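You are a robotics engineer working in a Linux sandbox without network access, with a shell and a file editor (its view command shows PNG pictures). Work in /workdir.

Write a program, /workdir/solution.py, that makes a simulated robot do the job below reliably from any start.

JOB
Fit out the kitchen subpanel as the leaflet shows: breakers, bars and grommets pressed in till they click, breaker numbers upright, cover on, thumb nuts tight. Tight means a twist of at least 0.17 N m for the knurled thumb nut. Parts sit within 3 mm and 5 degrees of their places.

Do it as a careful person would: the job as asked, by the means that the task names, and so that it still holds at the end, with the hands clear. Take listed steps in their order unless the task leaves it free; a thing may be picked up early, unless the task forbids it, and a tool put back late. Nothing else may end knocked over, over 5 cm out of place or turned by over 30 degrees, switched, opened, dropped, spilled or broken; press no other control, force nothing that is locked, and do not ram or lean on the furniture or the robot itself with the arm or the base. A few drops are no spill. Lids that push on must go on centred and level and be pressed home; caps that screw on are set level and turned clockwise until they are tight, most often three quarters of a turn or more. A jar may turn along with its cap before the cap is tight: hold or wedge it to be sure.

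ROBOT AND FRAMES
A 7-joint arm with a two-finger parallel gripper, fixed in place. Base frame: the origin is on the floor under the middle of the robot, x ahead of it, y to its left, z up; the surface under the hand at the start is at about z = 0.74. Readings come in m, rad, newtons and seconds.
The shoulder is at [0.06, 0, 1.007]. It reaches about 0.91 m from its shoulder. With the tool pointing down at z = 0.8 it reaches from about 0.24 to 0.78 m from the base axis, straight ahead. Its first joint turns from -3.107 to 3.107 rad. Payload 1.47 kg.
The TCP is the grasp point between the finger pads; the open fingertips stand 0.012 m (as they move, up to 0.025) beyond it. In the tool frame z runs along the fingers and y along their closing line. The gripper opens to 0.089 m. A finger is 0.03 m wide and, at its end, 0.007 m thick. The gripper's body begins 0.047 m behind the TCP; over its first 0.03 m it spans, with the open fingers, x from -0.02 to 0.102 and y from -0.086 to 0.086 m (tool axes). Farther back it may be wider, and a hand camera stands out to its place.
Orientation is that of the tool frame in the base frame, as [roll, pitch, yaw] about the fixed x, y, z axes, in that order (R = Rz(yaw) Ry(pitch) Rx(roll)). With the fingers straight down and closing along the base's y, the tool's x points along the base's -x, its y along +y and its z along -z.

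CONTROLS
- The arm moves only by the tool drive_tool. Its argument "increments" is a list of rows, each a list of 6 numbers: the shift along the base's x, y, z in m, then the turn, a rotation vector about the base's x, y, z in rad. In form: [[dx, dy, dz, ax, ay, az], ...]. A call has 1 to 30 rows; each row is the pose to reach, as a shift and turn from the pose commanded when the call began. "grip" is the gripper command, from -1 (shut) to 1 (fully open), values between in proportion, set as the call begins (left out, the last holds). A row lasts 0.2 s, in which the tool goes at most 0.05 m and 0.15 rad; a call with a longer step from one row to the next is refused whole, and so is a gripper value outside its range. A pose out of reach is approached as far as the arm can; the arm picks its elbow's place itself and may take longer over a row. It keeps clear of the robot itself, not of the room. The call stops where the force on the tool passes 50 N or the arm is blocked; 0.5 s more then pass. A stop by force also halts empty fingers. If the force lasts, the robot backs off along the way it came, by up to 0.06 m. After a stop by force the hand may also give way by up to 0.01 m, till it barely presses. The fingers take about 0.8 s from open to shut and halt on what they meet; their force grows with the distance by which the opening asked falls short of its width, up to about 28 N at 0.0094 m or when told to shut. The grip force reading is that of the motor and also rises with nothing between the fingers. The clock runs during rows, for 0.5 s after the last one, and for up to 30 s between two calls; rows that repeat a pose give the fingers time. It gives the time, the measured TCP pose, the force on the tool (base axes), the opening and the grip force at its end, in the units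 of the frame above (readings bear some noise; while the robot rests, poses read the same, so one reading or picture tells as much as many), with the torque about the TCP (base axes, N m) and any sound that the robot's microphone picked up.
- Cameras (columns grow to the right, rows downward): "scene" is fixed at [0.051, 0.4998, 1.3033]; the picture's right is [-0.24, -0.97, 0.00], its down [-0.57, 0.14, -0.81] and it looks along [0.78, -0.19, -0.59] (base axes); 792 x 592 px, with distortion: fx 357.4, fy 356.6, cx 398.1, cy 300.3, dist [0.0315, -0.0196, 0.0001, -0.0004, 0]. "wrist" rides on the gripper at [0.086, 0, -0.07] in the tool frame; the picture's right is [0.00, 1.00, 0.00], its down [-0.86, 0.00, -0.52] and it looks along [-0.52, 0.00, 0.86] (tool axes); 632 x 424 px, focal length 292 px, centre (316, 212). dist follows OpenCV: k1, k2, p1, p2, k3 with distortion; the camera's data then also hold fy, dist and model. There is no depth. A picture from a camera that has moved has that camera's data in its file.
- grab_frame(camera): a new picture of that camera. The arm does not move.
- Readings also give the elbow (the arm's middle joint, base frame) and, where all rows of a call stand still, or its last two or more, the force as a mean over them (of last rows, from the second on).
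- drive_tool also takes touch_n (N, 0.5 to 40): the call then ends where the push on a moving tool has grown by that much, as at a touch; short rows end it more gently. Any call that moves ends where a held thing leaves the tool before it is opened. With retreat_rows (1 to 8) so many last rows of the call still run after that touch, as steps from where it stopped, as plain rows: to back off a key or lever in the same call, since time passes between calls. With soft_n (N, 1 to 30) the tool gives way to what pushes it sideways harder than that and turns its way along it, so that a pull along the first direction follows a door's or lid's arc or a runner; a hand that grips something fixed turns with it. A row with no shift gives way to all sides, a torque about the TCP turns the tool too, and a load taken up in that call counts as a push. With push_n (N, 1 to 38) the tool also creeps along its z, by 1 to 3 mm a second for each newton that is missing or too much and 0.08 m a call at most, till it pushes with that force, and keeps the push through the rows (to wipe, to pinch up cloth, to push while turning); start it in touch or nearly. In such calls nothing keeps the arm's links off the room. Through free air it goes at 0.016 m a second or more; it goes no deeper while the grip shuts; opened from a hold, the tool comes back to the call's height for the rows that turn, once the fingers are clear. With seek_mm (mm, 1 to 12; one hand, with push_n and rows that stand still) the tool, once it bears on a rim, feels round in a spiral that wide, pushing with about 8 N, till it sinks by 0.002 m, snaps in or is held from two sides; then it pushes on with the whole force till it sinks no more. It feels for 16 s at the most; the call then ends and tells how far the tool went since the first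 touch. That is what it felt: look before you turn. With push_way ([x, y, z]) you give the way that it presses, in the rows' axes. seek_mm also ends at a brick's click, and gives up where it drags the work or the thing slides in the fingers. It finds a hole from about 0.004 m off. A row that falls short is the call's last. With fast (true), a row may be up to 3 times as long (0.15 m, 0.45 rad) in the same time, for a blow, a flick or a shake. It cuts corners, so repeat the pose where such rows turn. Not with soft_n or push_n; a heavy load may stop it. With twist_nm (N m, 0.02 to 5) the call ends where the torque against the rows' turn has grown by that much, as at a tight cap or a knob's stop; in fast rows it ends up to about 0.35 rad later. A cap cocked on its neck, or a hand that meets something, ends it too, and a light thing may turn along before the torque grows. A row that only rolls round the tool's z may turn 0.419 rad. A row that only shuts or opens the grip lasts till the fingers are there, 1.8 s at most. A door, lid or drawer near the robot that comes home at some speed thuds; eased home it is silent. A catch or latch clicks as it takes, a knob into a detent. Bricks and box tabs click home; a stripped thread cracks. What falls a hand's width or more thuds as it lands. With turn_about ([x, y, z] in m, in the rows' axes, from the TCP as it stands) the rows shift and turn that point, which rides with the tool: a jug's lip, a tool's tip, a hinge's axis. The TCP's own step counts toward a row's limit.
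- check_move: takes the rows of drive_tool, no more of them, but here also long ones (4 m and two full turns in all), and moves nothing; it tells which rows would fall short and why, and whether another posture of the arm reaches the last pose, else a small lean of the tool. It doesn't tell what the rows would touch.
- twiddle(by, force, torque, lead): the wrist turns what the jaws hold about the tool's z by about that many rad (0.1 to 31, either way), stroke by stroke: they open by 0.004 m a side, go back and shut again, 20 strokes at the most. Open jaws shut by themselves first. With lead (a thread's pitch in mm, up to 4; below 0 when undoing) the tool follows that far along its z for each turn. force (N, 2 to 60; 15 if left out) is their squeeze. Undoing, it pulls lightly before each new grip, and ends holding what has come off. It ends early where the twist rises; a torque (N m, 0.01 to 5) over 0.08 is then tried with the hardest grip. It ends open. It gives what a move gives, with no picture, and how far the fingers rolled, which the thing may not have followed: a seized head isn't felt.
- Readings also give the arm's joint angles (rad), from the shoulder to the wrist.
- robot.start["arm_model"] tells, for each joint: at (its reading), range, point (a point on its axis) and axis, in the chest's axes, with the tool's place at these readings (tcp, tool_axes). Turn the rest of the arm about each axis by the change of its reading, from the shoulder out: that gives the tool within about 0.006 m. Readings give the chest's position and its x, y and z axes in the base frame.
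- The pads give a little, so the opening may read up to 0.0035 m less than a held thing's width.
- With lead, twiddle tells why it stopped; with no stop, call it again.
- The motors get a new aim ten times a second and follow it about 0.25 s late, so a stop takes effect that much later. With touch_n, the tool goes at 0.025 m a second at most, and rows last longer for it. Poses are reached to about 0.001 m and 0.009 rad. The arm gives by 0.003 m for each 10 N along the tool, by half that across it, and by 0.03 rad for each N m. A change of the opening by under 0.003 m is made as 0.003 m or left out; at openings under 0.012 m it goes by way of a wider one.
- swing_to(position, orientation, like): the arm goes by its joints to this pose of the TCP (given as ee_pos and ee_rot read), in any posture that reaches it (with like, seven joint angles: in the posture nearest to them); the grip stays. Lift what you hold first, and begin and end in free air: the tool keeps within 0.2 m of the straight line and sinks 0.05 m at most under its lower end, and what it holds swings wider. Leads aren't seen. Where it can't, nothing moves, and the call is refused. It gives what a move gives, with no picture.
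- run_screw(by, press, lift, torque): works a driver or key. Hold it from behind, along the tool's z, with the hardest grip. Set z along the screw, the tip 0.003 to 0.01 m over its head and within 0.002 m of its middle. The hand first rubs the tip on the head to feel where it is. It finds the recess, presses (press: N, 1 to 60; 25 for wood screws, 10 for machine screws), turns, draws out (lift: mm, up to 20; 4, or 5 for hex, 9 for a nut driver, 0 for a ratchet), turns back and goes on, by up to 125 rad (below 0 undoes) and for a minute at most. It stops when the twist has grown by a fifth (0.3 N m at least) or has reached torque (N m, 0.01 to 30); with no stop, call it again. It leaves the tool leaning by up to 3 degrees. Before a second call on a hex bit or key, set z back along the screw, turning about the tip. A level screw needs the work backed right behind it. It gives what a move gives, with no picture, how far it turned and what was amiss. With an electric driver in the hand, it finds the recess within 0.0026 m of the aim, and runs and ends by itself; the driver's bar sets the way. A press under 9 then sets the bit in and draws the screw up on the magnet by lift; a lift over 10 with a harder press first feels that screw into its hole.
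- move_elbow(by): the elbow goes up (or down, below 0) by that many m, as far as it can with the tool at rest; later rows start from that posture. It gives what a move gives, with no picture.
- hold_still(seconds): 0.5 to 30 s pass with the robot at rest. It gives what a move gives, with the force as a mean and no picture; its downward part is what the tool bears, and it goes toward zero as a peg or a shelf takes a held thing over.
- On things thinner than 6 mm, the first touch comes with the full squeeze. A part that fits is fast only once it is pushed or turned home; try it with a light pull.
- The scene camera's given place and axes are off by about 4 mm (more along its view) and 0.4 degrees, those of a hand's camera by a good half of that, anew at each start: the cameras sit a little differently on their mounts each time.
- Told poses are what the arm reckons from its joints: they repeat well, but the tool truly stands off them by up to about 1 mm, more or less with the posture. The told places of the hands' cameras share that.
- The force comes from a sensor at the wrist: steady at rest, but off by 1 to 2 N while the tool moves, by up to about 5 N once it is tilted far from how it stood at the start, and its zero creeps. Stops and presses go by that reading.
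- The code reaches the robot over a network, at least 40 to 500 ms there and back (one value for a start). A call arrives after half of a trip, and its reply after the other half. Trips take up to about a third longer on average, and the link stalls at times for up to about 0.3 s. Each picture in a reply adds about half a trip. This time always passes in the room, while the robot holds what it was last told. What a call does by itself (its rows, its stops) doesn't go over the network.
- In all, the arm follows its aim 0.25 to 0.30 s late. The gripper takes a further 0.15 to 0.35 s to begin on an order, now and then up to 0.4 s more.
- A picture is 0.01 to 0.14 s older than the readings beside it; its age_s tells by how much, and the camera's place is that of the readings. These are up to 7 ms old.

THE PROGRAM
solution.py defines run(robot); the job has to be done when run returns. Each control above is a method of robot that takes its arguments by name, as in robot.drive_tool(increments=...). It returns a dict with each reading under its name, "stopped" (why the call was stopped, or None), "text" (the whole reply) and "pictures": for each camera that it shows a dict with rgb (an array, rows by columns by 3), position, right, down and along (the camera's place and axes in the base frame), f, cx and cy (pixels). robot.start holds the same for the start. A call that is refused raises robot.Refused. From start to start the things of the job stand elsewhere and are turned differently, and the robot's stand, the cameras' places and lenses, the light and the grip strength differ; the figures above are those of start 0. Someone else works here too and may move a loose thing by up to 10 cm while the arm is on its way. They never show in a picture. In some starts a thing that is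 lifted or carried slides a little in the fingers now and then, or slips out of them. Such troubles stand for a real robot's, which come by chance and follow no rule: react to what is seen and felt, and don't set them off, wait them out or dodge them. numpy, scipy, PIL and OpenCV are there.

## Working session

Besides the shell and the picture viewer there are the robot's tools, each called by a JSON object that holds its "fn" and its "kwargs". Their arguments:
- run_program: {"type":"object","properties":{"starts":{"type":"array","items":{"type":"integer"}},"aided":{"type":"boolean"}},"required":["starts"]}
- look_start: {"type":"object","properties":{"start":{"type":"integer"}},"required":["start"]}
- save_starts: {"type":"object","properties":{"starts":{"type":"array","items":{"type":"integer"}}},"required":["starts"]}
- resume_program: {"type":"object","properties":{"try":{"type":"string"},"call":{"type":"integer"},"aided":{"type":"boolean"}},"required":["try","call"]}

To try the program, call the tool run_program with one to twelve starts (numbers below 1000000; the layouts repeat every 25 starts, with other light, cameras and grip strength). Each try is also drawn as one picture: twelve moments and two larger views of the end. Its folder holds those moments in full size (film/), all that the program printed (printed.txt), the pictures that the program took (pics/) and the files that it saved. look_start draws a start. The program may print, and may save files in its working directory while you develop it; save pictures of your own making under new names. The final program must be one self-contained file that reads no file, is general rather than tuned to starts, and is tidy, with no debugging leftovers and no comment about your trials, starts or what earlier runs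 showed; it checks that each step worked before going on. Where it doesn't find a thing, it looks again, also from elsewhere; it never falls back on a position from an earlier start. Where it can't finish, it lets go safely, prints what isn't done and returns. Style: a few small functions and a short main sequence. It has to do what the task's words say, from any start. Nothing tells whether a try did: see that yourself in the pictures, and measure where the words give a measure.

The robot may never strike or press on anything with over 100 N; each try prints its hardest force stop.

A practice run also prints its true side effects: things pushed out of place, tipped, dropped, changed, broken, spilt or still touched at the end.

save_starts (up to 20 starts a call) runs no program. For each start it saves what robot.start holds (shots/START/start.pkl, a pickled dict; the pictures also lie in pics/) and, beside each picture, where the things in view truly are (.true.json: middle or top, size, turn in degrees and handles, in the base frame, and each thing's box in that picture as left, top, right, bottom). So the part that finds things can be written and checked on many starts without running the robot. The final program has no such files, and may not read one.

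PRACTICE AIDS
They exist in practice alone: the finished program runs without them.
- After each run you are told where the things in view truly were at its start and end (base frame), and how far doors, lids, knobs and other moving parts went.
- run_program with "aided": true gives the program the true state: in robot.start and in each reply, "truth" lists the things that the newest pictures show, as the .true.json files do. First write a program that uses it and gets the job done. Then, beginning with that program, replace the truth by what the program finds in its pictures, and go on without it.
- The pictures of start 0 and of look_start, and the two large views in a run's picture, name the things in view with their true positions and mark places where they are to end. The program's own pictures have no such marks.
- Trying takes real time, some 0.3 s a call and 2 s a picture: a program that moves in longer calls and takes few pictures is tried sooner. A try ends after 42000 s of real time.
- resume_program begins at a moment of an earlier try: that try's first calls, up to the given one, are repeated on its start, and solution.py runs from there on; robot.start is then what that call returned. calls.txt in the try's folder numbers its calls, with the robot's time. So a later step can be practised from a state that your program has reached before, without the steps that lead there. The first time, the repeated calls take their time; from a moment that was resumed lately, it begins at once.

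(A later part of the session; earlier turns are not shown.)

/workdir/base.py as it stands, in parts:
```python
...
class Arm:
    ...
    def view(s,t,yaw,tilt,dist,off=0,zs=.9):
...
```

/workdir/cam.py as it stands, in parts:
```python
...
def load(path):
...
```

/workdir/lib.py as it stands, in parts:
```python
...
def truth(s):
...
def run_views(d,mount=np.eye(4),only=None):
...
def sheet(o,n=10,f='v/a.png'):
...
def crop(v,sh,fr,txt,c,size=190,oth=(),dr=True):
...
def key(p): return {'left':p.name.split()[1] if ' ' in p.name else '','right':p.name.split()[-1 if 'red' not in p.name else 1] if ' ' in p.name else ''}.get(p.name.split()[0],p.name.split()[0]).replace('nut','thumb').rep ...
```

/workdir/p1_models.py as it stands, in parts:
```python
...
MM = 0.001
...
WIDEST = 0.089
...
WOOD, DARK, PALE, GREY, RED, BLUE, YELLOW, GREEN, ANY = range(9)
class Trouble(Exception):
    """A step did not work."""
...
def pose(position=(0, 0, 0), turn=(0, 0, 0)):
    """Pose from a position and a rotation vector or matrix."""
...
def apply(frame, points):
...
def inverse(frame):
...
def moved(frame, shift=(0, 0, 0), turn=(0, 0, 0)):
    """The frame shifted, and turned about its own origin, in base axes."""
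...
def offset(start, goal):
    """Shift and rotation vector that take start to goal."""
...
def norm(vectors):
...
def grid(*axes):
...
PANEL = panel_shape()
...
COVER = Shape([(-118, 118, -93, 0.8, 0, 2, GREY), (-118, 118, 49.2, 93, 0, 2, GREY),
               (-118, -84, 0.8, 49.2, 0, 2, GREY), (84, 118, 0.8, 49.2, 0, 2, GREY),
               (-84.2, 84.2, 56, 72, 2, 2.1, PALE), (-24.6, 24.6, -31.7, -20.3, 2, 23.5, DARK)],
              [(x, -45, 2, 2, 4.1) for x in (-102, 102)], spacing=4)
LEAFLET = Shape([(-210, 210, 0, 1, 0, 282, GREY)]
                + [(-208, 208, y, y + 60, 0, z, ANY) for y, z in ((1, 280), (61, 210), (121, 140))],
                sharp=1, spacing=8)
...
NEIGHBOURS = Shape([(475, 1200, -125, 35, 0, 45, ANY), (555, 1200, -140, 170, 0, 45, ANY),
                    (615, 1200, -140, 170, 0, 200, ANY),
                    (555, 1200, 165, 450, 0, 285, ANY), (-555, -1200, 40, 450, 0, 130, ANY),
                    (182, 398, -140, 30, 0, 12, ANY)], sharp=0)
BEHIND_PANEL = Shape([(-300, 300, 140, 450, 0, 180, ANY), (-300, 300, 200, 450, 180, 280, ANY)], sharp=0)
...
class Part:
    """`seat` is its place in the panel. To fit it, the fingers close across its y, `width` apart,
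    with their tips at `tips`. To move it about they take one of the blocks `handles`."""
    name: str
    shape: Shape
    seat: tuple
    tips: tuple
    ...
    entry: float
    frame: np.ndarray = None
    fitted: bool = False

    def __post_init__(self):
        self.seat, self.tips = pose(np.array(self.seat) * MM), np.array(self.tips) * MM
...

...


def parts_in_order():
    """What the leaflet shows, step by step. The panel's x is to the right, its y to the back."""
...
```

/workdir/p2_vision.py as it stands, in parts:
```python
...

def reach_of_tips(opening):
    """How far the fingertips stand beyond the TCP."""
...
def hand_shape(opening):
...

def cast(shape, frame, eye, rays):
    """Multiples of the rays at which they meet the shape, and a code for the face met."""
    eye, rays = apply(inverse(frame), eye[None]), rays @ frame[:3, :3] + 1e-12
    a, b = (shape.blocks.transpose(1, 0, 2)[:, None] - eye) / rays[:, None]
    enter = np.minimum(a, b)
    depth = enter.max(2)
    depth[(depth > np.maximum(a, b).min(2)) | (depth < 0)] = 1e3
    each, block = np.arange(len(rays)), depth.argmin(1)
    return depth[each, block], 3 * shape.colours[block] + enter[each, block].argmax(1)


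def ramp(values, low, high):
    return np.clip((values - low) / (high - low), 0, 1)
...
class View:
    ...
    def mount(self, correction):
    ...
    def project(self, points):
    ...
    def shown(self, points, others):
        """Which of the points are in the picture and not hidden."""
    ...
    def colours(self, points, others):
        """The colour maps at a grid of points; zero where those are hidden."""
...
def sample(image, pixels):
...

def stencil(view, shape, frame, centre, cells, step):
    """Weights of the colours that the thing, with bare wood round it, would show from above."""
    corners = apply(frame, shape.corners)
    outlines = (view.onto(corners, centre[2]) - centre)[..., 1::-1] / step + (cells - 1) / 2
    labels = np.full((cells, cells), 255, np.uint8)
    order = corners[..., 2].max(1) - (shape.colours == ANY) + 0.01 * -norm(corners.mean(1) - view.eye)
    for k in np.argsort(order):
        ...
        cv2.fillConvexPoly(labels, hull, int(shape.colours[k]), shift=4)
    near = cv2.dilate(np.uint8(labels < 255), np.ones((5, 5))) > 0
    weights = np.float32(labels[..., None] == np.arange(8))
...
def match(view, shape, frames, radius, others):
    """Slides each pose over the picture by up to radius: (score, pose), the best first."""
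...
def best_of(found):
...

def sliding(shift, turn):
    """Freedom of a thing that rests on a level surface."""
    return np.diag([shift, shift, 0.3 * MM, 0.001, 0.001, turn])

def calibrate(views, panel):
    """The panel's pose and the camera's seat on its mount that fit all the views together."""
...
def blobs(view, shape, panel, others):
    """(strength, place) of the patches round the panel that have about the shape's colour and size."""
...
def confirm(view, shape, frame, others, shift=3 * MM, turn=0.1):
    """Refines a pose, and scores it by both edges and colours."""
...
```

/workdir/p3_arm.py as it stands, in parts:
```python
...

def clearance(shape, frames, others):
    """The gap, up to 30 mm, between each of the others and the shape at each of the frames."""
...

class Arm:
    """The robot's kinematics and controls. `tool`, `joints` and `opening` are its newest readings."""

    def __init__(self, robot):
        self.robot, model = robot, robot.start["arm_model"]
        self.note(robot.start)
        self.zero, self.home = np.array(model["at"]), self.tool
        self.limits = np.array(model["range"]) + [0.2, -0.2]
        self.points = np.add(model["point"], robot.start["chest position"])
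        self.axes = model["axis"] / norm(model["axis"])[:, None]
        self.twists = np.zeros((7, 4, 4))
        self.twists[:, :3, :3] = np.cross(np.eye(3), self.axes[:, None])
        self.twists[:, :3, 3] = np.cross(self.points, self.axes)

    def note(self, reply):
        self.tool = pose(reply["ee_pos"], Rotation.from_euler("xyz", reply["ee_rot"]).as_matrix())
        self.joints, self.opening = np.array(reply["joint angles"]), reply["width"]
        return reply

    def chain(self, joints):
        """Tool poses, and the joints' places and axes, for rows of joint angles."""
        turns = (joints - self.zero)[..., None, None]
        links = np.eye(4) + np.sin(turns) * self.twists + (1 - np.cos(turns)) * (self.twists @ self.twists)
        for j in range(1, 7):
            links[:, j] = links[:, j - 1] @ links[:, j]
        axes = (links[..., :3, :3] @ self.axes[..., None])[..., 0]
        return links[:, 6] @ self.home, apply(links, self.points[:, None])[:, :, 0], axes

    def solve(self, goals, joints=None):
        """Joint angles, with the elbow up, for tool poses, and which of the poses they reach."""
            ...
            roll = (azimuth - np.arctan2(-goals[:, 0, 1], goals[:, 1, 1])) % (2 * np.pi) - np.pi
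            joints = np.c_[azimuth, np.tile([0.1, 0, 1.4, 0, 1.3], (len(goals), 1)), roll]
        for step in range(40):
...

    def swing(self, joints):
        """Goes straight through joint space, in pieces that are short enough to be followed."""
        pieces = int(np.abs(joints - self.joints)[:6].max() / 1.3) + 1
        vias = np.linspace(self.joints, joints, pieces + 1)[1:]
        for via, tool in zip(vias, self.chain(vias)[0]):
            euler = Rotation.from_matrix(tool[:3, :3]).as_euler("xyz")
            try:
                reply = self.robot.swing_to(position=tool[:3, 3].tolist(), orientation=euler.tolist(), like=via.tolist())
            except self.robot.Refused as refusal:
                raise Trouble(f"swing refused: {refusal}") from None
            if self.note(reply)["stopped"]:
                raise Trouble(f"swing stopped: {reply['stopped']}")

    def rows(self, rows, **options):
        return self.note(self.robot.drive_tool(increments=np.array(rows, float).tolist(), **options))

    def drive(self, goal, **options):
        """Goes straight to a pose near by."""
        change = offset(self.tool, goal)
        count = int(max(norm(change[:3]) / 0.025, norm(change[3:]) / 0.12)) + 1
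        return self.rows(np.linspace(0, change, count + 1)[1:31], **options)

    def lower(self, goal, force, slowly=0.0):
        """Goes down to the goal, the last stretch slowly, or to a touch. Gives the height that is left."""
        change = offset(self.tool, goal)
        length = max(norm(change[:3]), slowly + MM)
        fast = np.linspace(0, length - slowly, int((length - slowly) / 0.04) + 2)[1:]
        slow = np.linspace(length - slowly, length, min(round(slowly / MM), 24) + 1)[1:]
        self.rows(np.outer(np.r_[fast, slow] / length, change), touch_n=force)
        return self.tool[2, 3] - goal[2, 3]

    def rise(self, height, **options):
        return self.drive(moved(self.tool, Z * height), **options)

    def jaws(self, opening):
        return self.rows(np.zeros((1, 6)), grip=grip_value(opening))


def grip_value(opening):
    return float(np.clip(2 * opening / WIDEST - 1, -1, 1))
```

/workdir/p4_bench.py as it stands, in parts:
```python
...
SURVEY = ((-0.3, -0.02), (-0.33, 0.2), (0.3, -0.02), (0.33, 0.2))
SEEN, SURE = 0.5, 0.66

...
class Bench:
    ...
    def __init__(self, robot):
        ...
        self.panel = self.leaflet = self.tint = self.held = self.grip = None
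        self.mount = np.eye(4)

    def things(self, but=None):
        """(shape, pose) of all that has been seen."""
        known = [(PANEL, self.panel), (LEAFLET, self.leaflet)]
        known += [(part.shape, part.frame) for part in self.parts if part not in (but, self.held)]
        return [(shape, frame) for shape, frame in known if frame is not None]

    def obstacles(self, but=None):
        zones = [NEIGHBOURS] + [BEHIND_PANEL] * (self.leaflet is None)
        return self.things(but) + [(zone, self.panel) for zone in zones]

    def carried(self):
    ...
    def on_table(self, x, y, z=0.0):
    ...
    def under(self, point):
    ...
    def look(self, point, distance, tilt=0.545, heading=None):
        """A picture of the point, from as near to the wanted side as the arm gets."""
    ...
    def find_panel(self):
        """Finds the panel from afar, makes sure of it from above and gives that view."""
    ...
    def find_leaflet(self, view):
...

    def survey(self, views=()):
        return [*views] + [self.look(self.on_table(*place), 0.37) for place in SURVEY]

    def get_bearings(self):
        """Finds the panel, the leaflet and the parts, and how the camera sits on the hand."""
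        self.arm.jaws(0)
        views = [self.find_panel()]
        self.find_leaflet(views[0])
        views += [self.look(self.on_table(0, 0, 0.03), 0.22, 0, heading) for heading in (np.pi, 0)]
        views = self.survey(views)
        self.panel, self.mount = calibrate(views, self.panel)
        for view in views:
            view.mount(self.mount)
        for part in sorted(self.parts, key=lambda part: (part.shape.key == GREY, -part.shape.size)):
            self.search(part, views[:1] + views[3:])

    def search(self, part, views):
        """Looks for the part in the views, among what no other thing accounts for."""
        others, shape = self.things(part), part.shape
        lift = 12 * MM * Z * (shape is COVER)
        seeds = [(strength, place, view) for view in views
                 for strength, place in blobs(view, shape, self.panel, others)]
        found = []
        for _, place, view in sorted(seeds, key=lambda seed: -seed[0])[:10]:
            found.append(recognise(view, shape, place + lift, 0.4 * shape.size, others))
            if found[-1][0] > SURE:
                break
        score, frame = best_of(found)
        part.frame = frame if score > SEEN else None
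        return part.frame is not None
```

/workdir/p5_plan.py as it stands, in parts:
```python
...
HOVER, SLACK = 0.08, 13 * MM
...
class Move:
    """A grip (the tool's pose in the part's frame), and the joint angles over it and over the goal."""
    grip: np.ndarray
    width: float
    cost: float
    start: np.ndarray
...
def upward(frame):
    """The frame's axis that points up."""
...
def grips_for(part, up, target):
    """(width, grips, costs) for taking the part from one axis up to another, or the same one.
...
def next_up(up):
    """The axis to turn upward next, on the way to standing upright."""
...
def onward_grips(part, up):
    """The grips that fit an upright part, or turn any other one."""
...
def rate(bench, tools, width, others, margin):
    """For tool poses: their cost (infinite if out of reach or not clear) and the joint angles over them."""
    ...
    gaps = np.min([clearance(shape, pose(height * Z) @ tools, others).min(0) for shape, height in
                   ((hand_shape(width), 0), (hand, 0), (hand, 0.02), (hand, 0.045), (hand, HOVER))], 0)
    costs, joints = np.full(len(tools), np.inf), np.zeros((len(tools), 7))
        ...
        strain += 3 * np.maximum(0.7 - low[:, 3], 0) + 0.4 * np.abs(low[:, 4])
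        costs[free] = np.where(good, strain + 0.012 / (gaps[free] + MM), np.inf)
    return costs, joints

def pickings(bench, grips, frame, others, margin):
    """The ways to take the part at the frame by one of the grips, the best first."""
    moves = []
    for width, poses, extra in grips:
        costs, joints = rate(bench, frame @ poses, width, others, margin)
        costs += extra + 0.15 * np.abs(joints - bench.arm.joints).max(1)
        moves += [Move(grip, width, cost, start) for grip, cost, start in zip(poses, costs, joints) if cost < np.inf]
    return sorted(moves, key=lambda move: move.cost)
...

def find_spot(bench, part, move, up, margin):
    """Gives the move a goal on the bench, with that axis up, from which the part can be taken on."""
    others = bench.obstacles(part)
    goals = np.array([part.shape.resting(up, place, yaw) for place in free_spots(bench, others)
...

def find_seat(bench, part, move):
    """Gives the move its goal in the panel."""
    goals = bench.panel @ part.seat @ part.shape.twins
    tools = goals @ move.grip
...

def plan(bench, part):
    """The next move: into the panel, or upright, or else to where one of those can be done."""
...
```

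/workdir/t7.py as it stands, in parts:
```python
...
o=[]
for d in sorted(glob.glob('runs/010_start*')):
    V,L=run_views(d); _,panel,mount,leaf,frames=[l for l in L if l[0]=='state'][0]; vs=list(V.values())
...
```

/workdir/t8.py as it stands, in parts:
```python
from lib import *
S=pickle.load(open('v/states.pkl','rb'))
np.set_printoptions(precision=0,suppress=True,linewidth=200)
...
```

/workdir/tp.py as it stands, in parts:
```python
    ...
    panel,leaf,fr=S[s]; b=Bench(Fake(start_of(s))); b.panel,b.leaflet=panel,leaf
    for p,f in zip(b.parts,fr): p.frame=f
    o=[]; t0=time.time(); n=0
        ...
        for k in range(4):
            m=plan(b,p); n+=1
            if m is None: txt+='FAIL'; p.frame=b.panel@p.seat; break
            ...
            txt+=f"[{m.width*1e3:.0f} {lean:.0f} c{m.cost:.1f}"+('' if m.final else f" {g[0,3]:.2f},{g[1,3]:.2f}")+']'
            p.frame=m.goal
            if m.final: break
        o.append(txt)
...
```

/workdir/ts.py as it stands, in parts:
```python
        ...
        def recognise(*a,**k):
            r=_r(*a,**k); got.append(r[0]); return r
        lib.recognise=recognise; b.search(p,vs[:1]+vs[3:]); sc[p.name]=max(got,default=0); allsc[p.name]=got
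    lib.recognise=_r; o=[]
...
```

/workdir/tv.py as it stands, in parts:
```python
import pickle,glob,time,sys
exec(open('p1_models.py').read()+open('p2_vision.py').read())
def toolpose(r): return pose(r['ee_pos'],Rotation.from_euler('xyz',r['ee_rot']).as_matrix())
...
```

```bash
cd /workdir && grep -o "stopped in row[^']*" runs/011*/log.txt | sed 's/row [0-9]*/row N/; s/\[.*//' | sort | uniq -c; python3 lg.py 011* 455 486 | cut -c1-330; grep -rn "fell short\|falls short\|short" runs/*/printed.txt | head -5
```

```text
      3 stopped in row N: it sank and bears again, or is held from two sides; the commanded pose is now the measured one
      3 stopped in row N: it sank and bears again, or is held from two sides; the commanded pose is now the measured one 
     34 stopped in row N: the force on the tool changed by as much as was asked; the commanded pose now lies on the row
455 {,'grip': -1.0} t 767.3 [0.5428,0.0592,0.7839] F [-0.2,-0.9,0.1] M [-0.14,-0.03,-0.03] w 0.0132 27.7   
456 {([0.0,0.0,90.0,0.0,0.0,0.0],4)} t 768.7 [0.5425,0.0596,0.8737] F [0.6,-0.1,-3.6] M [-0.02,0.09,0.01] w 0.0127 27.7
457 sw t 770.4 [0.3235,0.3342,0.9136] F [0.5,-0.2,-3.6] M [-0.01,0.08,0.01] w 0.0127 28.0 0.03
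458 pic
   [gauge 0.0s] 0.46
panel off [ 0.8 -0.5 -0.4 -0.3 -0.1  1. ] grip off [-0.7 -2.  -1.  -1.3 28.  -8.6]
459 {([0.2,-1.7,-55.5,15.0,17.1,-8.2],2),'touch_n': 4} t 773.5 [0.3241,0.3314,0.8574] F [0.5,-0.3,-3.4] M [-0.02,0.07,0.01] w 0.0127 28.1
left -0.0006
460 {([-0.4,1.1,0.7,8.7,6.3,0.8],1)} t 774.3 [0.3247,0.333,0.8587] F [0.5,0.0,-3.5] M [-0.05,0.07,0.01] w 0.0127 27.3
err [ 1.   0.5  0.6  4.2  2.  -0.8]
461 pic
462 {([-1.0,-0.5,-28.6,-4.2,-2.0,0.8],25),'touch_n': 4} t 777.1 [0.3238,0.3328,0.8499] F [0.5,-0.4,-2.2] M [0.05,0.18,0.02] w 0.0127 28.2  stopped in row 11: TOUCH 
left 0.0178
463 {([0.0,0.0,0.0,0.0,0.0,0.0],3),'push_n': 10,'seek_mm': 3} t 794.3 [0.3257,0.3305,0.8483] F [2.2,0.0,4.9] M [-0.06,0.14,-0.03] w 0.0132 27.7   ['the tool went since the first touch: [0.0014,-0.0025,-0.0014]']
err [ 2.  -2.  16.2  2.6  5.  21.2]
464 pic
465 {,'grip': -0.4831} t 796.5 [0.3251,0.3301,0.8485] F [0.4,-0.3,0.1] M [0.06,0.03,0.01] w 0.0228 0.0   
466 {([0.0,0.0,80.0,0.0,0.0,0.0],4)} t 797.9 [0.3236,0.3297,0.9256] F [0.2,-0.6,-0.2] M [0.08,0.0,-0.01] w 0.0228 0.0
467 pic
468 sw t 800.2 [0.3154,0.5979,0.8492] F [0.4,-0.4,0.2] M [0.06,0.03,0.0] w 0.0228 0.1 0.0
469 {,'grip': 1.0} t 802.0 [0.3156,0.5976,0.8492] F [0.4,-0.2,0.1] M [0.04,0.03,0.01] w 0.0888 0.2   
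470 pic
   [sight 0.1s] ('left nut',([-193.9,156.0,0.1],[45.0,-0.1,0.1]))
MOVE left nut 25 0.4 True
471 {([-0.4,0.7,0.5,0.9,-1.3,-1.2],1),'grip': -0.1460} t 803.5 [0.315,0.5986,0.8503] F [0.3,-0.3,0.1] M [0.05,0.02,0.01] w 0.0377 0.0
472 {([0.2,-0.3,-80.6,-1.9,-0.6,-1.2],3),'touch_n': 6} t 807.4 [0.3155,0.5977,0.7696] F [0.4,-0.2,0.1] M [0.04,0.04,0.01] w 0.0377 0.0
473 {,'grip': -1.0} t 808.8 [0.3155,0.5977,0.7697] F [0.3,-0.2,0.3] M [0.02,0.01,0.01] w 0.0259 28.0   
474 {([0.0,0.0,90.0,0.0,0.0,0.0],4)} t 810.4 [0.3153,0.5981,0.8593] F [0.3,-0.3,-0.3] M [0.06,0.0,0.0] w 0.0259 27.9
475 sw t 813.9 [0.238,0.3911,0.9132] F [0.4,-0.2,-0.4] M [0.05,0.02,0.01] w 0.0259 27.9 0.07
476 pic
   [gauge 0.0s] 0.67
panel off [ 1.2  0.3  0.1 -0.1  0.  -0. ] grip off [ -1.6   1.5  -0.6 -28.8 -16.9  -5.8]
477 {([1.0,-1.8,-63.3,34.1,-12.4,-2.1],2),'touch_n': 4} t 817.2 [0.239,0.3898,0.8499] F [0.5,-0.1,0.1] M [0.05,0.06,0.02] w 0.0259 28.0
left 3.6496e-05
478 {([0.0,-0.5,-0.0,-4.5,5.6,-3.9],1)} t 818.0 [0.2389,0.3886,0.8499] F [0.5,-0.3,0.2] M [0.02,0.05,0.01] w 0.0259 27.2
err [-0.1 -0.7  0.  -3.6 -1.3  1.9]
479 pic
480 {([0.1,0.7,-19.0,3.6,1.3,-1.9],19),'touch_n': 4} t 819.5 [0.2392,0.3891,0.8498] F [0.2,-0.6,0.5] M [0.04,0.01,0.01] w 0.0252 28.1  stopped in row 4: TOUCH 
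left 0.0169
481 {([0.0,0.0,0.0,0.0,0.0,0.0],3),'push_n': 5,'seek_mm': 3} t 836.8 [0.2365,0.3912,0.8496] F [-0.8,-1.6,5.0] M [0.0,0.03,0.01] w 0.0247 28.2   ['the tool went since the first touch: [-0.0026,0.0018,0.0]']
err [ -2.5   1.9  16.7  -1.2   0.1 -15. ]
482 twiddle {'by': 12.0,'force': 20,'torque': 0.22,'lead': 1.0} t 878.1 [0.2424,0.3893,0.8534] F [0.2,-0.1,0.0] M [0.03,0.01,0.01] w 0.0384 0.1   ['fingers rolled: 12.008','strokes: 5']
err [    3.4     0.     20.5    28.4    95.9 -2580.5]
483 twiddle {'by': 12.0,'force': 20,'torque': 0.22,'lead': 1.0} t 927.8 [0.2442,0.3871,0.8575] F [0.3,-0.1,0.1] M [0.02,0.01,0.01] w 0.0384 0.1   ['fingers rolled: 12.008','strokes: 5']
err [    5.2    -2.2    24.6    23.6    78.3 -2017.9]
484 pic
485 {,'grip': -0.1460} t 928.8 [0.2442,0.3871,0.8575] F [0.4,-0.1,0.1] M [0.04,0.02,0.01] w 0.0384 0.0   
486 {([0.0,0.0,80.0,0.0,0.0,0.0],4)} t 930.2 [0.2435,0.3861,0.9372] F [0.3,-0.1,-0.1] M [0.03,0.02,0.0] w 0.0384 0.0
```

```bash
cd /workdir && cat > t11.py <<'EOF'
from lib import *
S=pickle.load(open('v/states.pkl','rb')); o=[]
for d in sorted(glob.glob('runs/010_start*')):
    s=int(d.split('start')[1]); V,L=run_views(d); _,panel,mount,leaf,frames=[l for l in L if l[0]=='state'][0]
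    leaf=S[s][1]; best=None
    for v in list(V.values())[:7]:
        v.mount(mount)
        pts=apply(leaf,grid(np.linspace(.26,.0,200),np.linspace(-.21,.21,320))@np.array([[0,0,1],[1,0,0]]))
        px=v.project(pts); ins=((px>0)&(px<[632,424])).all(1).mean(); area=np.ptp(px[:,0])*np.ptp(px[:,1])
        sc=ins**3*min(area,60000)
        if best is None or sc>best[0]: best=(sc,sample(v.rgb,px.reshape(200,320,2)))
    im=np.uint8(best[1])[:,:,::-1].copy(); cv2.putText(im,str(s),(3,15),0,.5,(0,0,255),2); o.append(im)
sheet(o,4)
EOF
python3 t11.py
```

```text
(no output)
```

View /workdir/v/a.png

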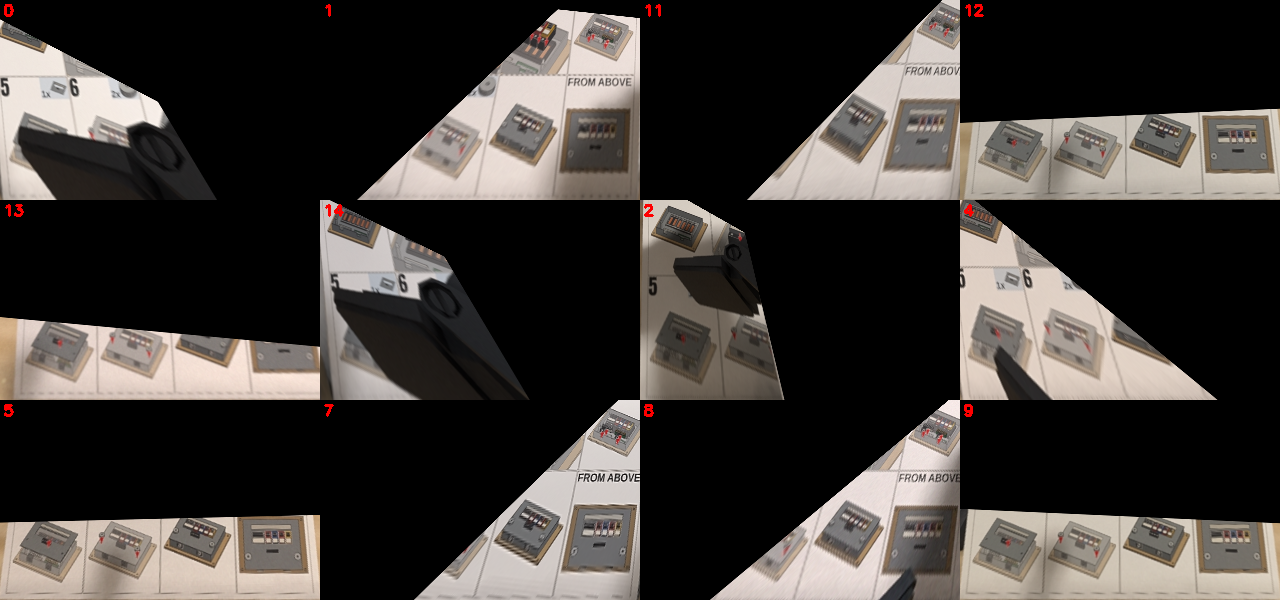

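```bash
cd /workdir && sed -i 's/np.linspace(.26,.0,200),np.linspace(-.21,.21,320)/np.linspace(.105,.045,200),np.linspace(.11,.206,320)/; s/min(area,60000)/area**.5*map_coordinates(v.free,px.T[::-1],order=0).mean()**3/' t11.py && python3 t11.py
```

```text
(no output)
```

View /workdir/v/a.png

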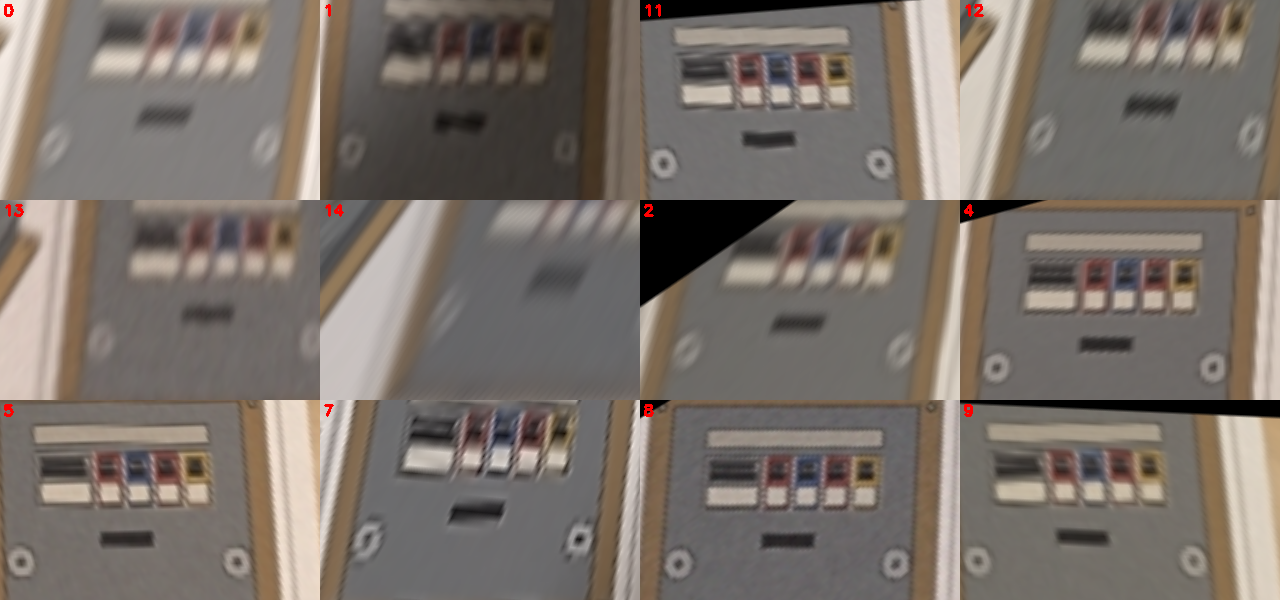

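```bash
cd /workdir && mkdir -p old && cp p?_*.py old/ && python3 - <<'EOF'
import re
def sub(f,a,b,n=1):
    s=open(f).read(); assert a in s,(f,a); open(f,'w').write(s.replace(a,b,n))
# models
sub('p1_models.py','''    frame: np.ndarray = None
    fitted: bool = False
''','''    frame: np.ndarray = None
    lost: bool = True
    fitted: bool = False
''')
# vision: ray-cast stencil
s=open('p2_vision.py').read()
a=s.index('def stencil('); b=s.index('    near = cv2.dilate(np.uint8(labels < 255)')
s=s[:a]+'''def stencil(view, shape, frame, centre, cells, step):
    """Weights of the colours that the thing, with bare wood round it, would show from above."""
    axis = (np.arange(cells) - cells // 2) * step
    depth, faces = cast(shape, frame, view.eye, centre + grid(axis, axis, [0]) - view.eye)
    labels = np.where(depth < FAR, faces // 3, 255).reshape(cells, cells)
'''+s[b:]
a=s.index('def cast('); b=s.index('def ramp(')
s=s[:a]+'''def cast(shape, frame, eye, rays):
    """Multiples of the rays at which they meet the shape, and a code for the face met."""
    eye, rays = apply(inverse(frame), eye[None]), (rays @ frame[:3, :3] + 1e-12).T.copy()
    a, b = (shape.blocks - eye).transpose(1, 2, 0)[..., None] / rays[:, None]
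    enter = np.minimum(a, b)
    depth = enter.max(0)
    depth[(depth > np.maximum(a, b).min(0)) | (depth < 0)] = FAR
    block, each = depth.argmin(0), np.arange(depth.shape[1])
    return depth[block, each], 3 * shape.colours[block] + enter[:, block, each].argmax(0)


'''+s[b:]
s=s.replace('''def reach_of_tips(''','''FAR = 1e3


def reach_of_tips(''',1)
s=s.replace('''def sliding(shift, turn):
    """Freedom of a thing that rests on a level surface."""
    return np.diag([shift, shift, 0.3 * MM, 0.001, 0.001, turn])''','''def sliding(shift, turn):
    """Freedom of a thing that rests on a level surface."""
    return np.diag([shift, shift, 0.3 * MM, 0.001, 0.001, turn])''')
open('p2_vision.py','w').write(s)
# arm
s=open('p3_arm.py').read()
a=s.index('class Arm:'); b=s.index('    def chain(')
s=s[:a]+'''class Arm:
    """The robot's kinematics and controls. `tool`, `joints` and `opening` are its newest readings,
    `aim` is the pose commanded and `sounds` what it has heard."""

    def __init__(self, robot):
        self.robot, self.sounds, model = robot, "", robot.start["arm_model"]
        self.note(robot.start)
        self.zero, self.home, self.aim = np.array(model["at"]), self.tool, self.tool
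        self.limits = np.array(model["range"]) + [0.2, -0.2]
        self.limits[0] = -MAST, MAST
        self.points = np.add(model["point"], robot.start["chest position"])
        self.axes = model["axis"] / norm(model["axis"])[:, None]
        self.twists = np.zeros((7, 4, 4))
        self.twists[:, :3, :3] = np.cross(np.eye(3), self.axes[:, None])
        self.twists[:, :3, 3] = np.cross(self.points, self.axes)

    def note(self, reply):
        self.tool = pose(reply["ee_pos"], Rotation.from_euler("xyz", reply["ee_rot"]).as_matrix())
        self.joints, self.opening = np.array(reply["joint angles"]), reply["width"]
        self.sounds += str(reply.get("heard", ""))
        return reply

    def call(self, control, **arguments):
        try:
            return self.note(getattr(self.robot, control)(**arguments))
        except self.robot.Refused as refusal:
            raise Trouble(f"{control} was refused: {refusal}") from None

'''+s[b:]
a=s.index('    def swing(')
s=s[:a]+'''    def swing(self, joints):
        """Goes straight through joint space, in pieces that are short enough to be followed."""
        pieces = int(np.abs(joints - self.joints)[:6].max() / 1.3) + 1
        vias = np.linspace(self.joints, joints, pieces + 1)[1:]
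        for via, tool in zip(vias, self.chain(vias)[0]):
            euler = Rotation.from_matrix(tool[:3, :3]).as_euler("xyz")
            reply = self.call("swing_to", position=tool[:3, 3].tolist(), orientation=euler.tolist(), like=via.tolist())
            self.aim = self.tool if reply["stopped"] else tool
            if reply["stopped"]:
                raise Trouble(f"the arm was {reply['stopped']}")

    def follow(self, path, **options):
        """Drives through the poses, one in each row, and keeps track of the aim."""
        rows = np.array([offset(self.aim, goal) for goal in [self.aim, *path]])
        reply = self.call("drive_tool", increments=rows[1:].tolist(), **options)
        if "measured" in (reply["stopped"] or ""):
            self.aim = self.tool
        elif reply["stopped"] or norm(offset(self.tool, path[-1])[:3]) > 15 * MM:
            line = np.linspace(rows[:-1], rows[1:], 100).reshape(-1, 6)
            reached = line[norm((line - offset(self.aim, self.tool)) * np.repeat([1, 0.02], 3)).argmin()]
            self.aim = moved(self.aim, reached[:3], reached[3:])
        else:
            self.aim = path[-1]
        return reply

    def lower(self, goal, force, slowly=0.0, pace=2 * MM, **options):
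        """Lines up over the goal and goes down to it, the last stretch at so much a row, or to a touch.
        Gives the height that is left."""
        height = max(self.aim[2, 3] - goal[2, 3], MM)
        over, near = moved(goal, height * Z), moved(goal, min(slowly, height) * Z)
        self.follow(steps(self.aim, over) + steps(over, near) + steps(near, goal, pace), touch_n=force, **options)
        return self.tool[2, 3] - goal[2, 3]

    def rise(self, height, pace=0.025):
        self.follow(steps(self.aim, moved(self.aim, height * Z), pace))

    def jaws(self, opening):
        self.follow([self.aim], grip=grip_value(opening))


def steps(start, goal, pace=0.04):
    """Poses on the straight way from start to goal, at most `pace` apart."""
    change = offset(start, goal)
    count = int(max(norm(change[:3]) / pace, norm(change[3:]) / 0.12)) + 1
    return [moved(start, row[:3], row[3:]) for row in np.linspace(0, change, count + 1)[1:]]


def grip_value(opening):
    return float(np.clip(2 * opening / WIDEST - 1, -1, 1))
'''
s=s.replace('''def clearance(''','''MAST = 1.8  # beyond this turn of the first joint, the elbow comes near the mast on the robot's stand


def clearance(''',1)
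s=s.replace('''            joints = np.c_[azimuth,''','''            joints = np.c_[azimuth,''')
open('p3_arm.py','w').write(s)
EOF
grep -n "heard" runs/011*/log.txt | head -2 | cut -c1-80; python3 - <<'EOF'
import pickle
s=pickle.load(open('/workdir/shots/0/start.pkl','rb')); print([k for k in s])
EOF
cat tv4.py; cat t9.py
```

```text
75:31 drive_tool {'increments': ([0.0, 0.0, 0.0, 0.0, 0.0, 0.0], 3), 'push_n': 3
229:146 drive_tool {'increments': ([0.0, 0.0, 0.0, 0.0, 0.0, 0.0], 3), 'push_n':
['stopped', 'text', 'clock', 'ee_pos', 'ee_rot', 'force', 'moment', 'width', 'finger_force', 'joint angles', 'elbow', 'chest position', 'chest axes', 'pictures', 'arm_model']
from tv2 import *
C=pickle.load(open('v/cal.pkl','rb'))
K={'red':breaker_shape(RED,12),'blue':breaker_shape(BLUE,12),'yellow':breaker_shape(YELLOW,12),'green':bar_shape(GREEN,YELLOW),'grey':breaker_shape(GREY,26),'white':bar_shape(PALE,GREY),'grommet':GROMMET,'thumb':NUT}
def crop(v,sh,fr,txt,c,size=190,oth=(),dr=True):
    px=v.project(np.array(c)); r=int(sh.size*.62*v.focal/((c-v.eye)@v.camera[:3,2]))+3; k=size/(2*r)
    M=np.array([[k,0,size/2-k*px[0]],[0,k,size/2-k*px[1]]]); im=cv2.warpAffine(np.clip(255*(v.rgb/255)**.7,0,255).astype(np.uint8)[:,:,::-1].copy(),M,(size,size),flags=cv2.INTER_CUBIC)
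    if fr is not None and dr:
        for p in visible_edges(v,sh,fr,oth)[1]: cv2.circle(im,tuple(np.int32((M@np.r_[p,1])*8)),5,(0,255,0),-1,shift=3)
    cv2.putText(im,txt,(2,12),0,.42,(0,0,0),3);cv2.putText(im,txt,(2,12),0,.42,(255,255,255),1); return im
def sheet(o,n=10,f='v/a.png'):
    o=o+[o[0]*0]*(-len(o)%n); cv2.imwrite(f,np.vstack([np.hstack(o[i:i+n]) for i in range(0,len(o),n)]))
if __name__=='__main__':
  o=[]
  for s in (1,3,6,10):
    V=views(s); P,mt=C[s]
    for i,(t,v,tr) in enumerate(V):
        v.mount(mt)
        for x in tr:
            n=[k for k in sys.argv[1].split(',') if k in x['name']]
            if not n: continue
            sh=K[n[0]]; c=np.array(x['centre']); oth=[(PANEL,P)]
            if not v.shown(c[None],oth)[0] or norm(c-v.eye)>float(sys.argv[2]): continue
            sc,fr=recognise(v,sh,np.r_[c[:2],P[2,3]],.008,oth)
            txt=f'{s}.{i} none'
            if fr is not None:
                col=match(v,sh,[fr],0,oth)[0][0]; txt=f"{s}.{i} e{2*sc-col:.2f} c{col:.2f} d{norm(apply(fr,sh.middle[None])[0]-c)*1e3:.0f}"
            o.append(crop(v,sh,fr,txt,c,oth=oth))
  sheet(o[:70])
from lib import *
np.set_printoptions(precision=1,suppress=True,linewidth=200)
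def told(p): return pose(p['position'],Rotation.from_matrix(np.column_stack([p[k] for k in ("right","down","along")])).as_matrix())
o=[]
for s in list(range(27))+[50]:
    st=pickle.load(open(f'shots/{s}/start.pkl','rb')); p=st['pictures']['wrist']
    o.append(np.r_[offset(CAMERA,inverse(toolpose(st))@told(p))*1e3,p['f'],p['cx'],p['cy'],p['rgb'].shape[:2]])
o=np.array(o); print(o.min(0),o.max(0))
L=pickle.load(open('runs/011_start1/log.pkl','rb')); d=[]
for l in L:
    if l[0]=='pic': d.append(np.r_[l[1],offset(toolpose(l[3]),told(l[2])@inverse(CAMERA))*1e3])
d=np.array(d); print(np.percentile(np.abs(d[:,1:]),[50,90,100],axis=0)); print([ (k,v) for k,v in L[0][2].items() if k not in('right','down','along')])
```

```bash
cd /workdir && python3 - <<'EOF'
def sub(f,a,b,n=1):
    s=open(f).read(); assert a in s,(f,a); open(f,'w').write(s.replace(a,b,n))
sub('p3_arm.py','''self.sounds += str(reply.get("heard", ""))''','''self.sounds += "".join(line for line in reply["text"].splitlines() if line.startswith("heard"))''')
s=open('p4_bench.py').read()
s=s.replace('SEEN, SURE = 0.5, 0.66','FAINT, SEEN, SURE = 0.4, 0.5, 0.66')
s=s.replace('''        self.mount = np.eye(4)

    def things(self, but=None):
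        """(shape, pose) of all that has been seen."""
        known = [(PANEL, self.panel), (LEAFLET, self.leaflet)]
        known += [(part.shape, part.frame) for part in self.parts if part not in (but, self.held)]
        return [(shape, frame) for shape, frame in known if frame is not None]

    def obstacles(self, but=None):
        zones = [NEIGHBOURS] + [BEHIND_PANEL] * (self.leaflet is None)
        return self.things(but) + [(zone, self.panel) for zone in zones]
''','''        self.mount, self.shunned, self.random = np.eye(4), [], np.random.default_rng(0)

    def things(self, but=None, lost=False):
        """(shape, pose) of all that has been seen, and if asked of what has been lost since."""
        known = [(PANEL, self.panel), (LEAFLET, self.leaflet)]
        known += [(part.shape, part.frame) for part in self.parts
                  if part not in (but, self.held) and (lost or not part.lost)]
        return [(shape, frame) for shape, frame in known if frame is not None]

    def obstacles(self, but=None):
        zones = [NEIGHBOURS] + [BEHIND_PANEL] * (self.leaflet is None)
        return self.things(but, lost=True) + [(zone, self.panel) for zone in zones]

    def loose_parts(self):
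        return [part for part in self.parts if not part.fitted]
''')
a=s.index('    def survey(')
s=s[:a]+'''    def get_bearings(self):
        """Finds the panel, the leaflet and the parts, and how the camera sits on the hand."""
        self.arm.jaws(0)
        views = [self.find_panel()]
        self.find_leaflet(views[0])
        views += [self.look(self.on_table(0, 0, 0.03), 0.22, 0, heading) for heading in (np.pi, 0)]
        views += [self.look(self.on_table(*place), 0.37) for place in SURVEY]
        self.panel, self.mount = calibrate(views, self.panel)
        for view in views:
            view.mount(self.mount)
        self.take_stock(views)

    def take_stock(self, views):
        """Searches the views for the parts that are lost, or are not where the views should show them."""
        for part in [part for part in self.loose_parts() if not part.lost]:
            others, corners = self.things(part), apply(part.frame, part.shape.corners[0]) + 2 * MM * Z
            scores = [confirm(view, part.shape, part.frame, others)[0]
                      for view in views if view.shown(corners, others).all()]
            part.lost = max(scores, default=1) < FAINT
        for part in sorted(self.loose_parts(), key=lambda part: (part.shape.key == GREY, -part.shape.size)):
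            if part.lost:
                self.search(part, views)

    def search(self, part, views):
        """Looks for the part in the views, among what no other thing accounts for."""
        others, shape = self.things(part), part.shape
        lift = 12 * MM * Z * (shape is COVER)
        seeds = [(strength, place, view) for view in views
                 for strength, place in blobs(view, shape, self.panel, others)]
        found = []
        for _, place, view in sorted(seeds, key=lambda seed: -seed[0])[:10]:
            found.append(recognise(view, shape, place + lift, 0.4 * shape.size, others))
            if found[-1][0] > SURE:
                break
        score, frame = best_of(found)
        if score > SEEN:
            part.frame, part.lost = frame, False

    def find(self, part):
        """Looks near by, then all over the bench, from ever other sides, till the part is found."""
        places = [self.under(self.arm.tool[:3, 3])] + ([part.middle] if part.frame is not None else [])
        for place in places + [self.on_table(*place) for place in ((0, 0), *SURVEY)]:
            self.take_stock([self.look(place, 0.33, heading=self.random.uniform(-np.pi, np.pi))])
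            if not part.lost:
                return
        raise Trouble("it was not found")
'''
open('p4_bench.py','w').write(s)
sub('p5_plan.py','''(hand, 0.045), (hand, HOVER))], 0)''','''(hand, 0.045), (hand_shape(WIDEST), HOVER))], 0)''')
sub('p5_plan.py','''        costs[free] = np.where(good,''','''        strain += sum(1.5 * (np.abs(joints[free] - shunned).max(1) < 0.2) for shunned in bench.shunned)
        costs[free] = np.where(good,''')
sub('p5_plan.py','''    """A grip (the tool's pose in the part's frame), and the joint angles over it and over the goal."""
    grip''','''    """A grip (the tool's pose in the part's frame), and the joint angles over it and over the goal."""
    grip''')
s=open('p5_plan.py').read()
a=s.index('def plan(')
s=s[:a]+'''def plan_shift(bench, part, margin):
    """A move that puts the part, as it lies, on a better spot."""
    up = upward(part.frame)
    for move in pickings(bench, grips_for(part, up, up), part, margin)[:4]:
        if find_spot(bench, move, up):
            return move


def plan(bench, part):
    """The next move: into the panel, or upright, or else to make room for one of those."""
    up = upward(part.frame)
    for margin in (6 * MM, 3 * MM, 1 * MM):
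        for move in pickings(bench, onward_grips(part, up), part, margin)[:4]:
            if find_seat(bench, move) if up[2] > 0 else find_spot(bench, move, next_up(up)):
                return move
        if move := plan_shift(bench, part, margin):
            return move
    others = [other for other in bench.loose_parts() if other is not part and not other.lost]
    for other in sorted(others, key=lambda other: norm(other.middle - part.middle)):
        if norm(other.middle - part.middle) < 0.12 and (move := plan_shift(bench, other, 2 * MM)):
            return move
    raise Trouble("there is no way to take it")
'''
s=s.replace('''    grip: np.ndarray
    width: float
    cost: float''','''    part: Part
    grip: np.ndarray
    width: float
    cost: float''')
s=s.replace('''def pickings(bench, grips, frame, others, margin):
    """The ways to take the part at the frame by one of the grips, the best first."""
    moves = []
    for width, poses, extra in grips:
        costs, joints = rate(bench, frame @ poses, width, others, margin)''','''def pickings(bench, grips, part, margin):
    """The ways to take the part by one of the grips, the best first."""
    moves = []
    for width, poses, extra in grips:
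        costs, joints = rate(bench, part.frame @ poses, width, bench.obstacles(part), margin)''')
s=s.replace('''moves += [Move(grip, width, cost, start) for grip, cost, start in zip(poses, costs, joints) if cost < np.inf]''','''moves += [Move(part, grip, width, cost, start)
                  for grip, cost, start in zip(poses, costs, joints) if cost < np.inf]''')
s=s.replace('''def find_spot(bench, part, move, up, margin):
    """Gives the move a goal on the bench, with that axis up, from which the part can be taken on."""
    others = bench.obstacles(part)''','''def find_spot(bench, move, up):
    """Gives the move a goal on the bench, with that axis up, from which the part can be taken on."""
    part, others, margin = move.part, bench.obstacles(move.part), 8 * MM''')
s=s.replace('''def find_seat(bench, part, move):
    """Gives the move its goal in the panel."""
    goals = bench.panel @ part.seat @ part.shape.twins''','''def find_seat(bench, move):
    """Gives the move its goal in the panel."""
    goals = bench.panel @ move.part.seat @ move.part.shape.twins''')
open('p5_plan.py','w').write(s)
sub('tp.py','p.frame=f','p.frame=f; p.lost=f is None')
sub('tp.py','''m=plan(b,p); n+=1''','''n+=1
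            try: m=plan(b,p)
            except Trouble: m=None''')
sub('tp.py','''            p.frame=m.goal
            if m.final: break''','''            m.part.frame=m.goal
            if m.final: p.fitted=True; break''')
sub('ts.py','vs[:1]+vs[3:]','vs')
EOF
python3 ts.py runs/010_start* 2>&1 | cut -c1-260
```

```text
0 13s 0.7406 grbre:0.68/2 lebre:0.77/1 blbre:0.68/0 ribre:0.66/1 yebre:0.67/1 whbar:0.73/2 grbar:0.71/2 legro:0.68/1 rigro:0.68/1 cocov:0.70/1 lenut:0.72/2 rinut:0.61/1 
1 14s 0.7407 grbre:0.73/2 lebre:0.67/1 blbre:0.72/2 ribre:0.62/1 yebre:0.64/1 whbar:0.69/2 grbar:0.71/1 legro:0.74/2 rigro:0.68/2 cocov:0.80/1 lenut:0.71/1 rinut:0.70/2 
11 11s 0.7405 grbre:0.73/1 lebre:0.74/1 blbre:0.67/1 ribre:0.69/1 yebre:0.68/1 whbar:0.80/1 grbar:0.77/1 legro:0.75/1 rigro:0.73/1 cocov:0.72/1 lenut:0.76/1 rinut:0.66/1 (array([2., 3.]), 0)
12 12s 0.7397 grbre:0.75/1 lebre:0.66/2 blbre:0.71/1 ribre:0.62/1 yebre:0.71/0 whbar:0.67/1 grbar:0.67/2 legro:0.73/0 rigro:0.68/0 cocov:0.71/2 lenut:0.74/1 rinut:0.71/0 
13 16s 0.7404 grbre:0.69/2 lebre:0.69/1 blbre:0.71/1 ribre:0.70/1 yebre:0.70/1 whbar:0.63/2 grbar:0.66/1 legro:0.69/1 rigro:0.64/3 cocov:0.81/1 lenut:0.62/2 rinut:0.60/1 
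14 11s 0.7405 grbre:0.71/1 lebre:0.73/1 blbre:0.73/1 ribre:0.73/2 yebre:0.74/0 whbar:0.76/2 grbar:0.72/1 legro:0.76/2 rigro:0.69/1 cocov:0.69/2 lenut:0.61/1 rinut:0.57/1 
2 17s 0.7415 grbre:0.67/2 lebre:0.73/1 blbre:0.68/1 ribre:0.65/2 yebre:0.47/MISS whbar:0.34/MISS grbar:0.71/2 legro:0.69/2 rigro:0.72/2 cocov:0.69/2 lenut:0.64/2 rinut:0.64/2 
4 10s 0.7401 grbre:0.72/1 lebre:0.73/1 blbre:0.71/0 ribre:0.74/0 yebre:0.60/0 whbar:0.74/1 grbar:0.78/0 legro:0.70/0 rigro:0.71/1 cocov:0.75/1 lenut:0.69/0 rinut:0.67/1 
5 6s 0.7399 grbre:0.74/1 lebre:0.70/0 blbre:0.68/1 ribre:0.74/1 yebre:0.69/0 whbar:0.74/1 grbar:0.71/1 legro:0.77/0 rigro:0.72/0 cocov:0.70/3 lenut:0.73/1 rinut:0.71/1 
7 6s 0.7404 grbre:0.74/1 lebre:0.77/1 blbre:0.74/0 ribre:0.77/2 yebre:0.81/1 whbar:0.79/1 grbar:0.73/1 legro:0.83/1 rigro:0.74/1 cocov:0.77/1 lenut:0.69/1 rinut:0.70/1 
8 8s 0.7407 grbre:0.75/1 lebre:0.70/1 blbre:0.66/2 ribre:0.71/1 yebre:0.77/1 whbar:0.74/2 grbar:0.69/1 legro:0.75/1 rigro:0.75/1 cocov:0.72/2 lenut:0.73/1 rinut:0.64/1 
9 9s 0.7393 grbre:0.76/2 lebre:0.50/2 blbre:0.75/2 ribre:0.49/MISS yebre:0.74/2 whbar:0.80/1 grbar:0.75/1 legro:0.73/2 rigro:0.71/2 cocov:0.67/2 lenut:0.67/2 rinut:0.73/4 
```

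```bash
cd /workdir && cat > t12.py <<'EOF'
from lib import *
S=pickle.load(open('v/states.pkl','rb')); o=[]
for a in sys.argv[1:]:
    s,name=a.split(':'); s=int(s); d=f'runs/010_start{s}'
    V,L=run_views(d); _,panel,mount,leaf,frames=[l for l in L if l[0]=='state'][0]; T=truth(s)
    p=[p for p in parts_in_order() if name in p.name][0]
    for x in T:
        if key(p) not in x['name']: continue
        c=np.array(x['centre'])
        for i,v in enumerate(list(V.values())[:7]):
            v.mount(mount); oth=[(PANEL,panel)]
            if not v.shown(c[None]+[0,0,.01],[])[0]: continue
            sc,fr=recognise(v,p.shape,np.r_[c[:2],panel[2,3]],.008,oth)
            col=match(v,p.shape,[fr],0,oth)[0][0] if fr is not None else 0
            o.append(crop(v,p.shape,fr,f'{s}.{i} e{2*sc-col:.2f} c{col:.2f}',c,oth=oth)); o.append(crop(v,p.shape,fr,str(np.round((inverse(panel)@np.r_[c,1])[:2]*1e3)),c,dr=False))
sheet(o,8)
EOF
python3 t12.py 2:yellow 2:white 9:red
```

```text
(no output)
```

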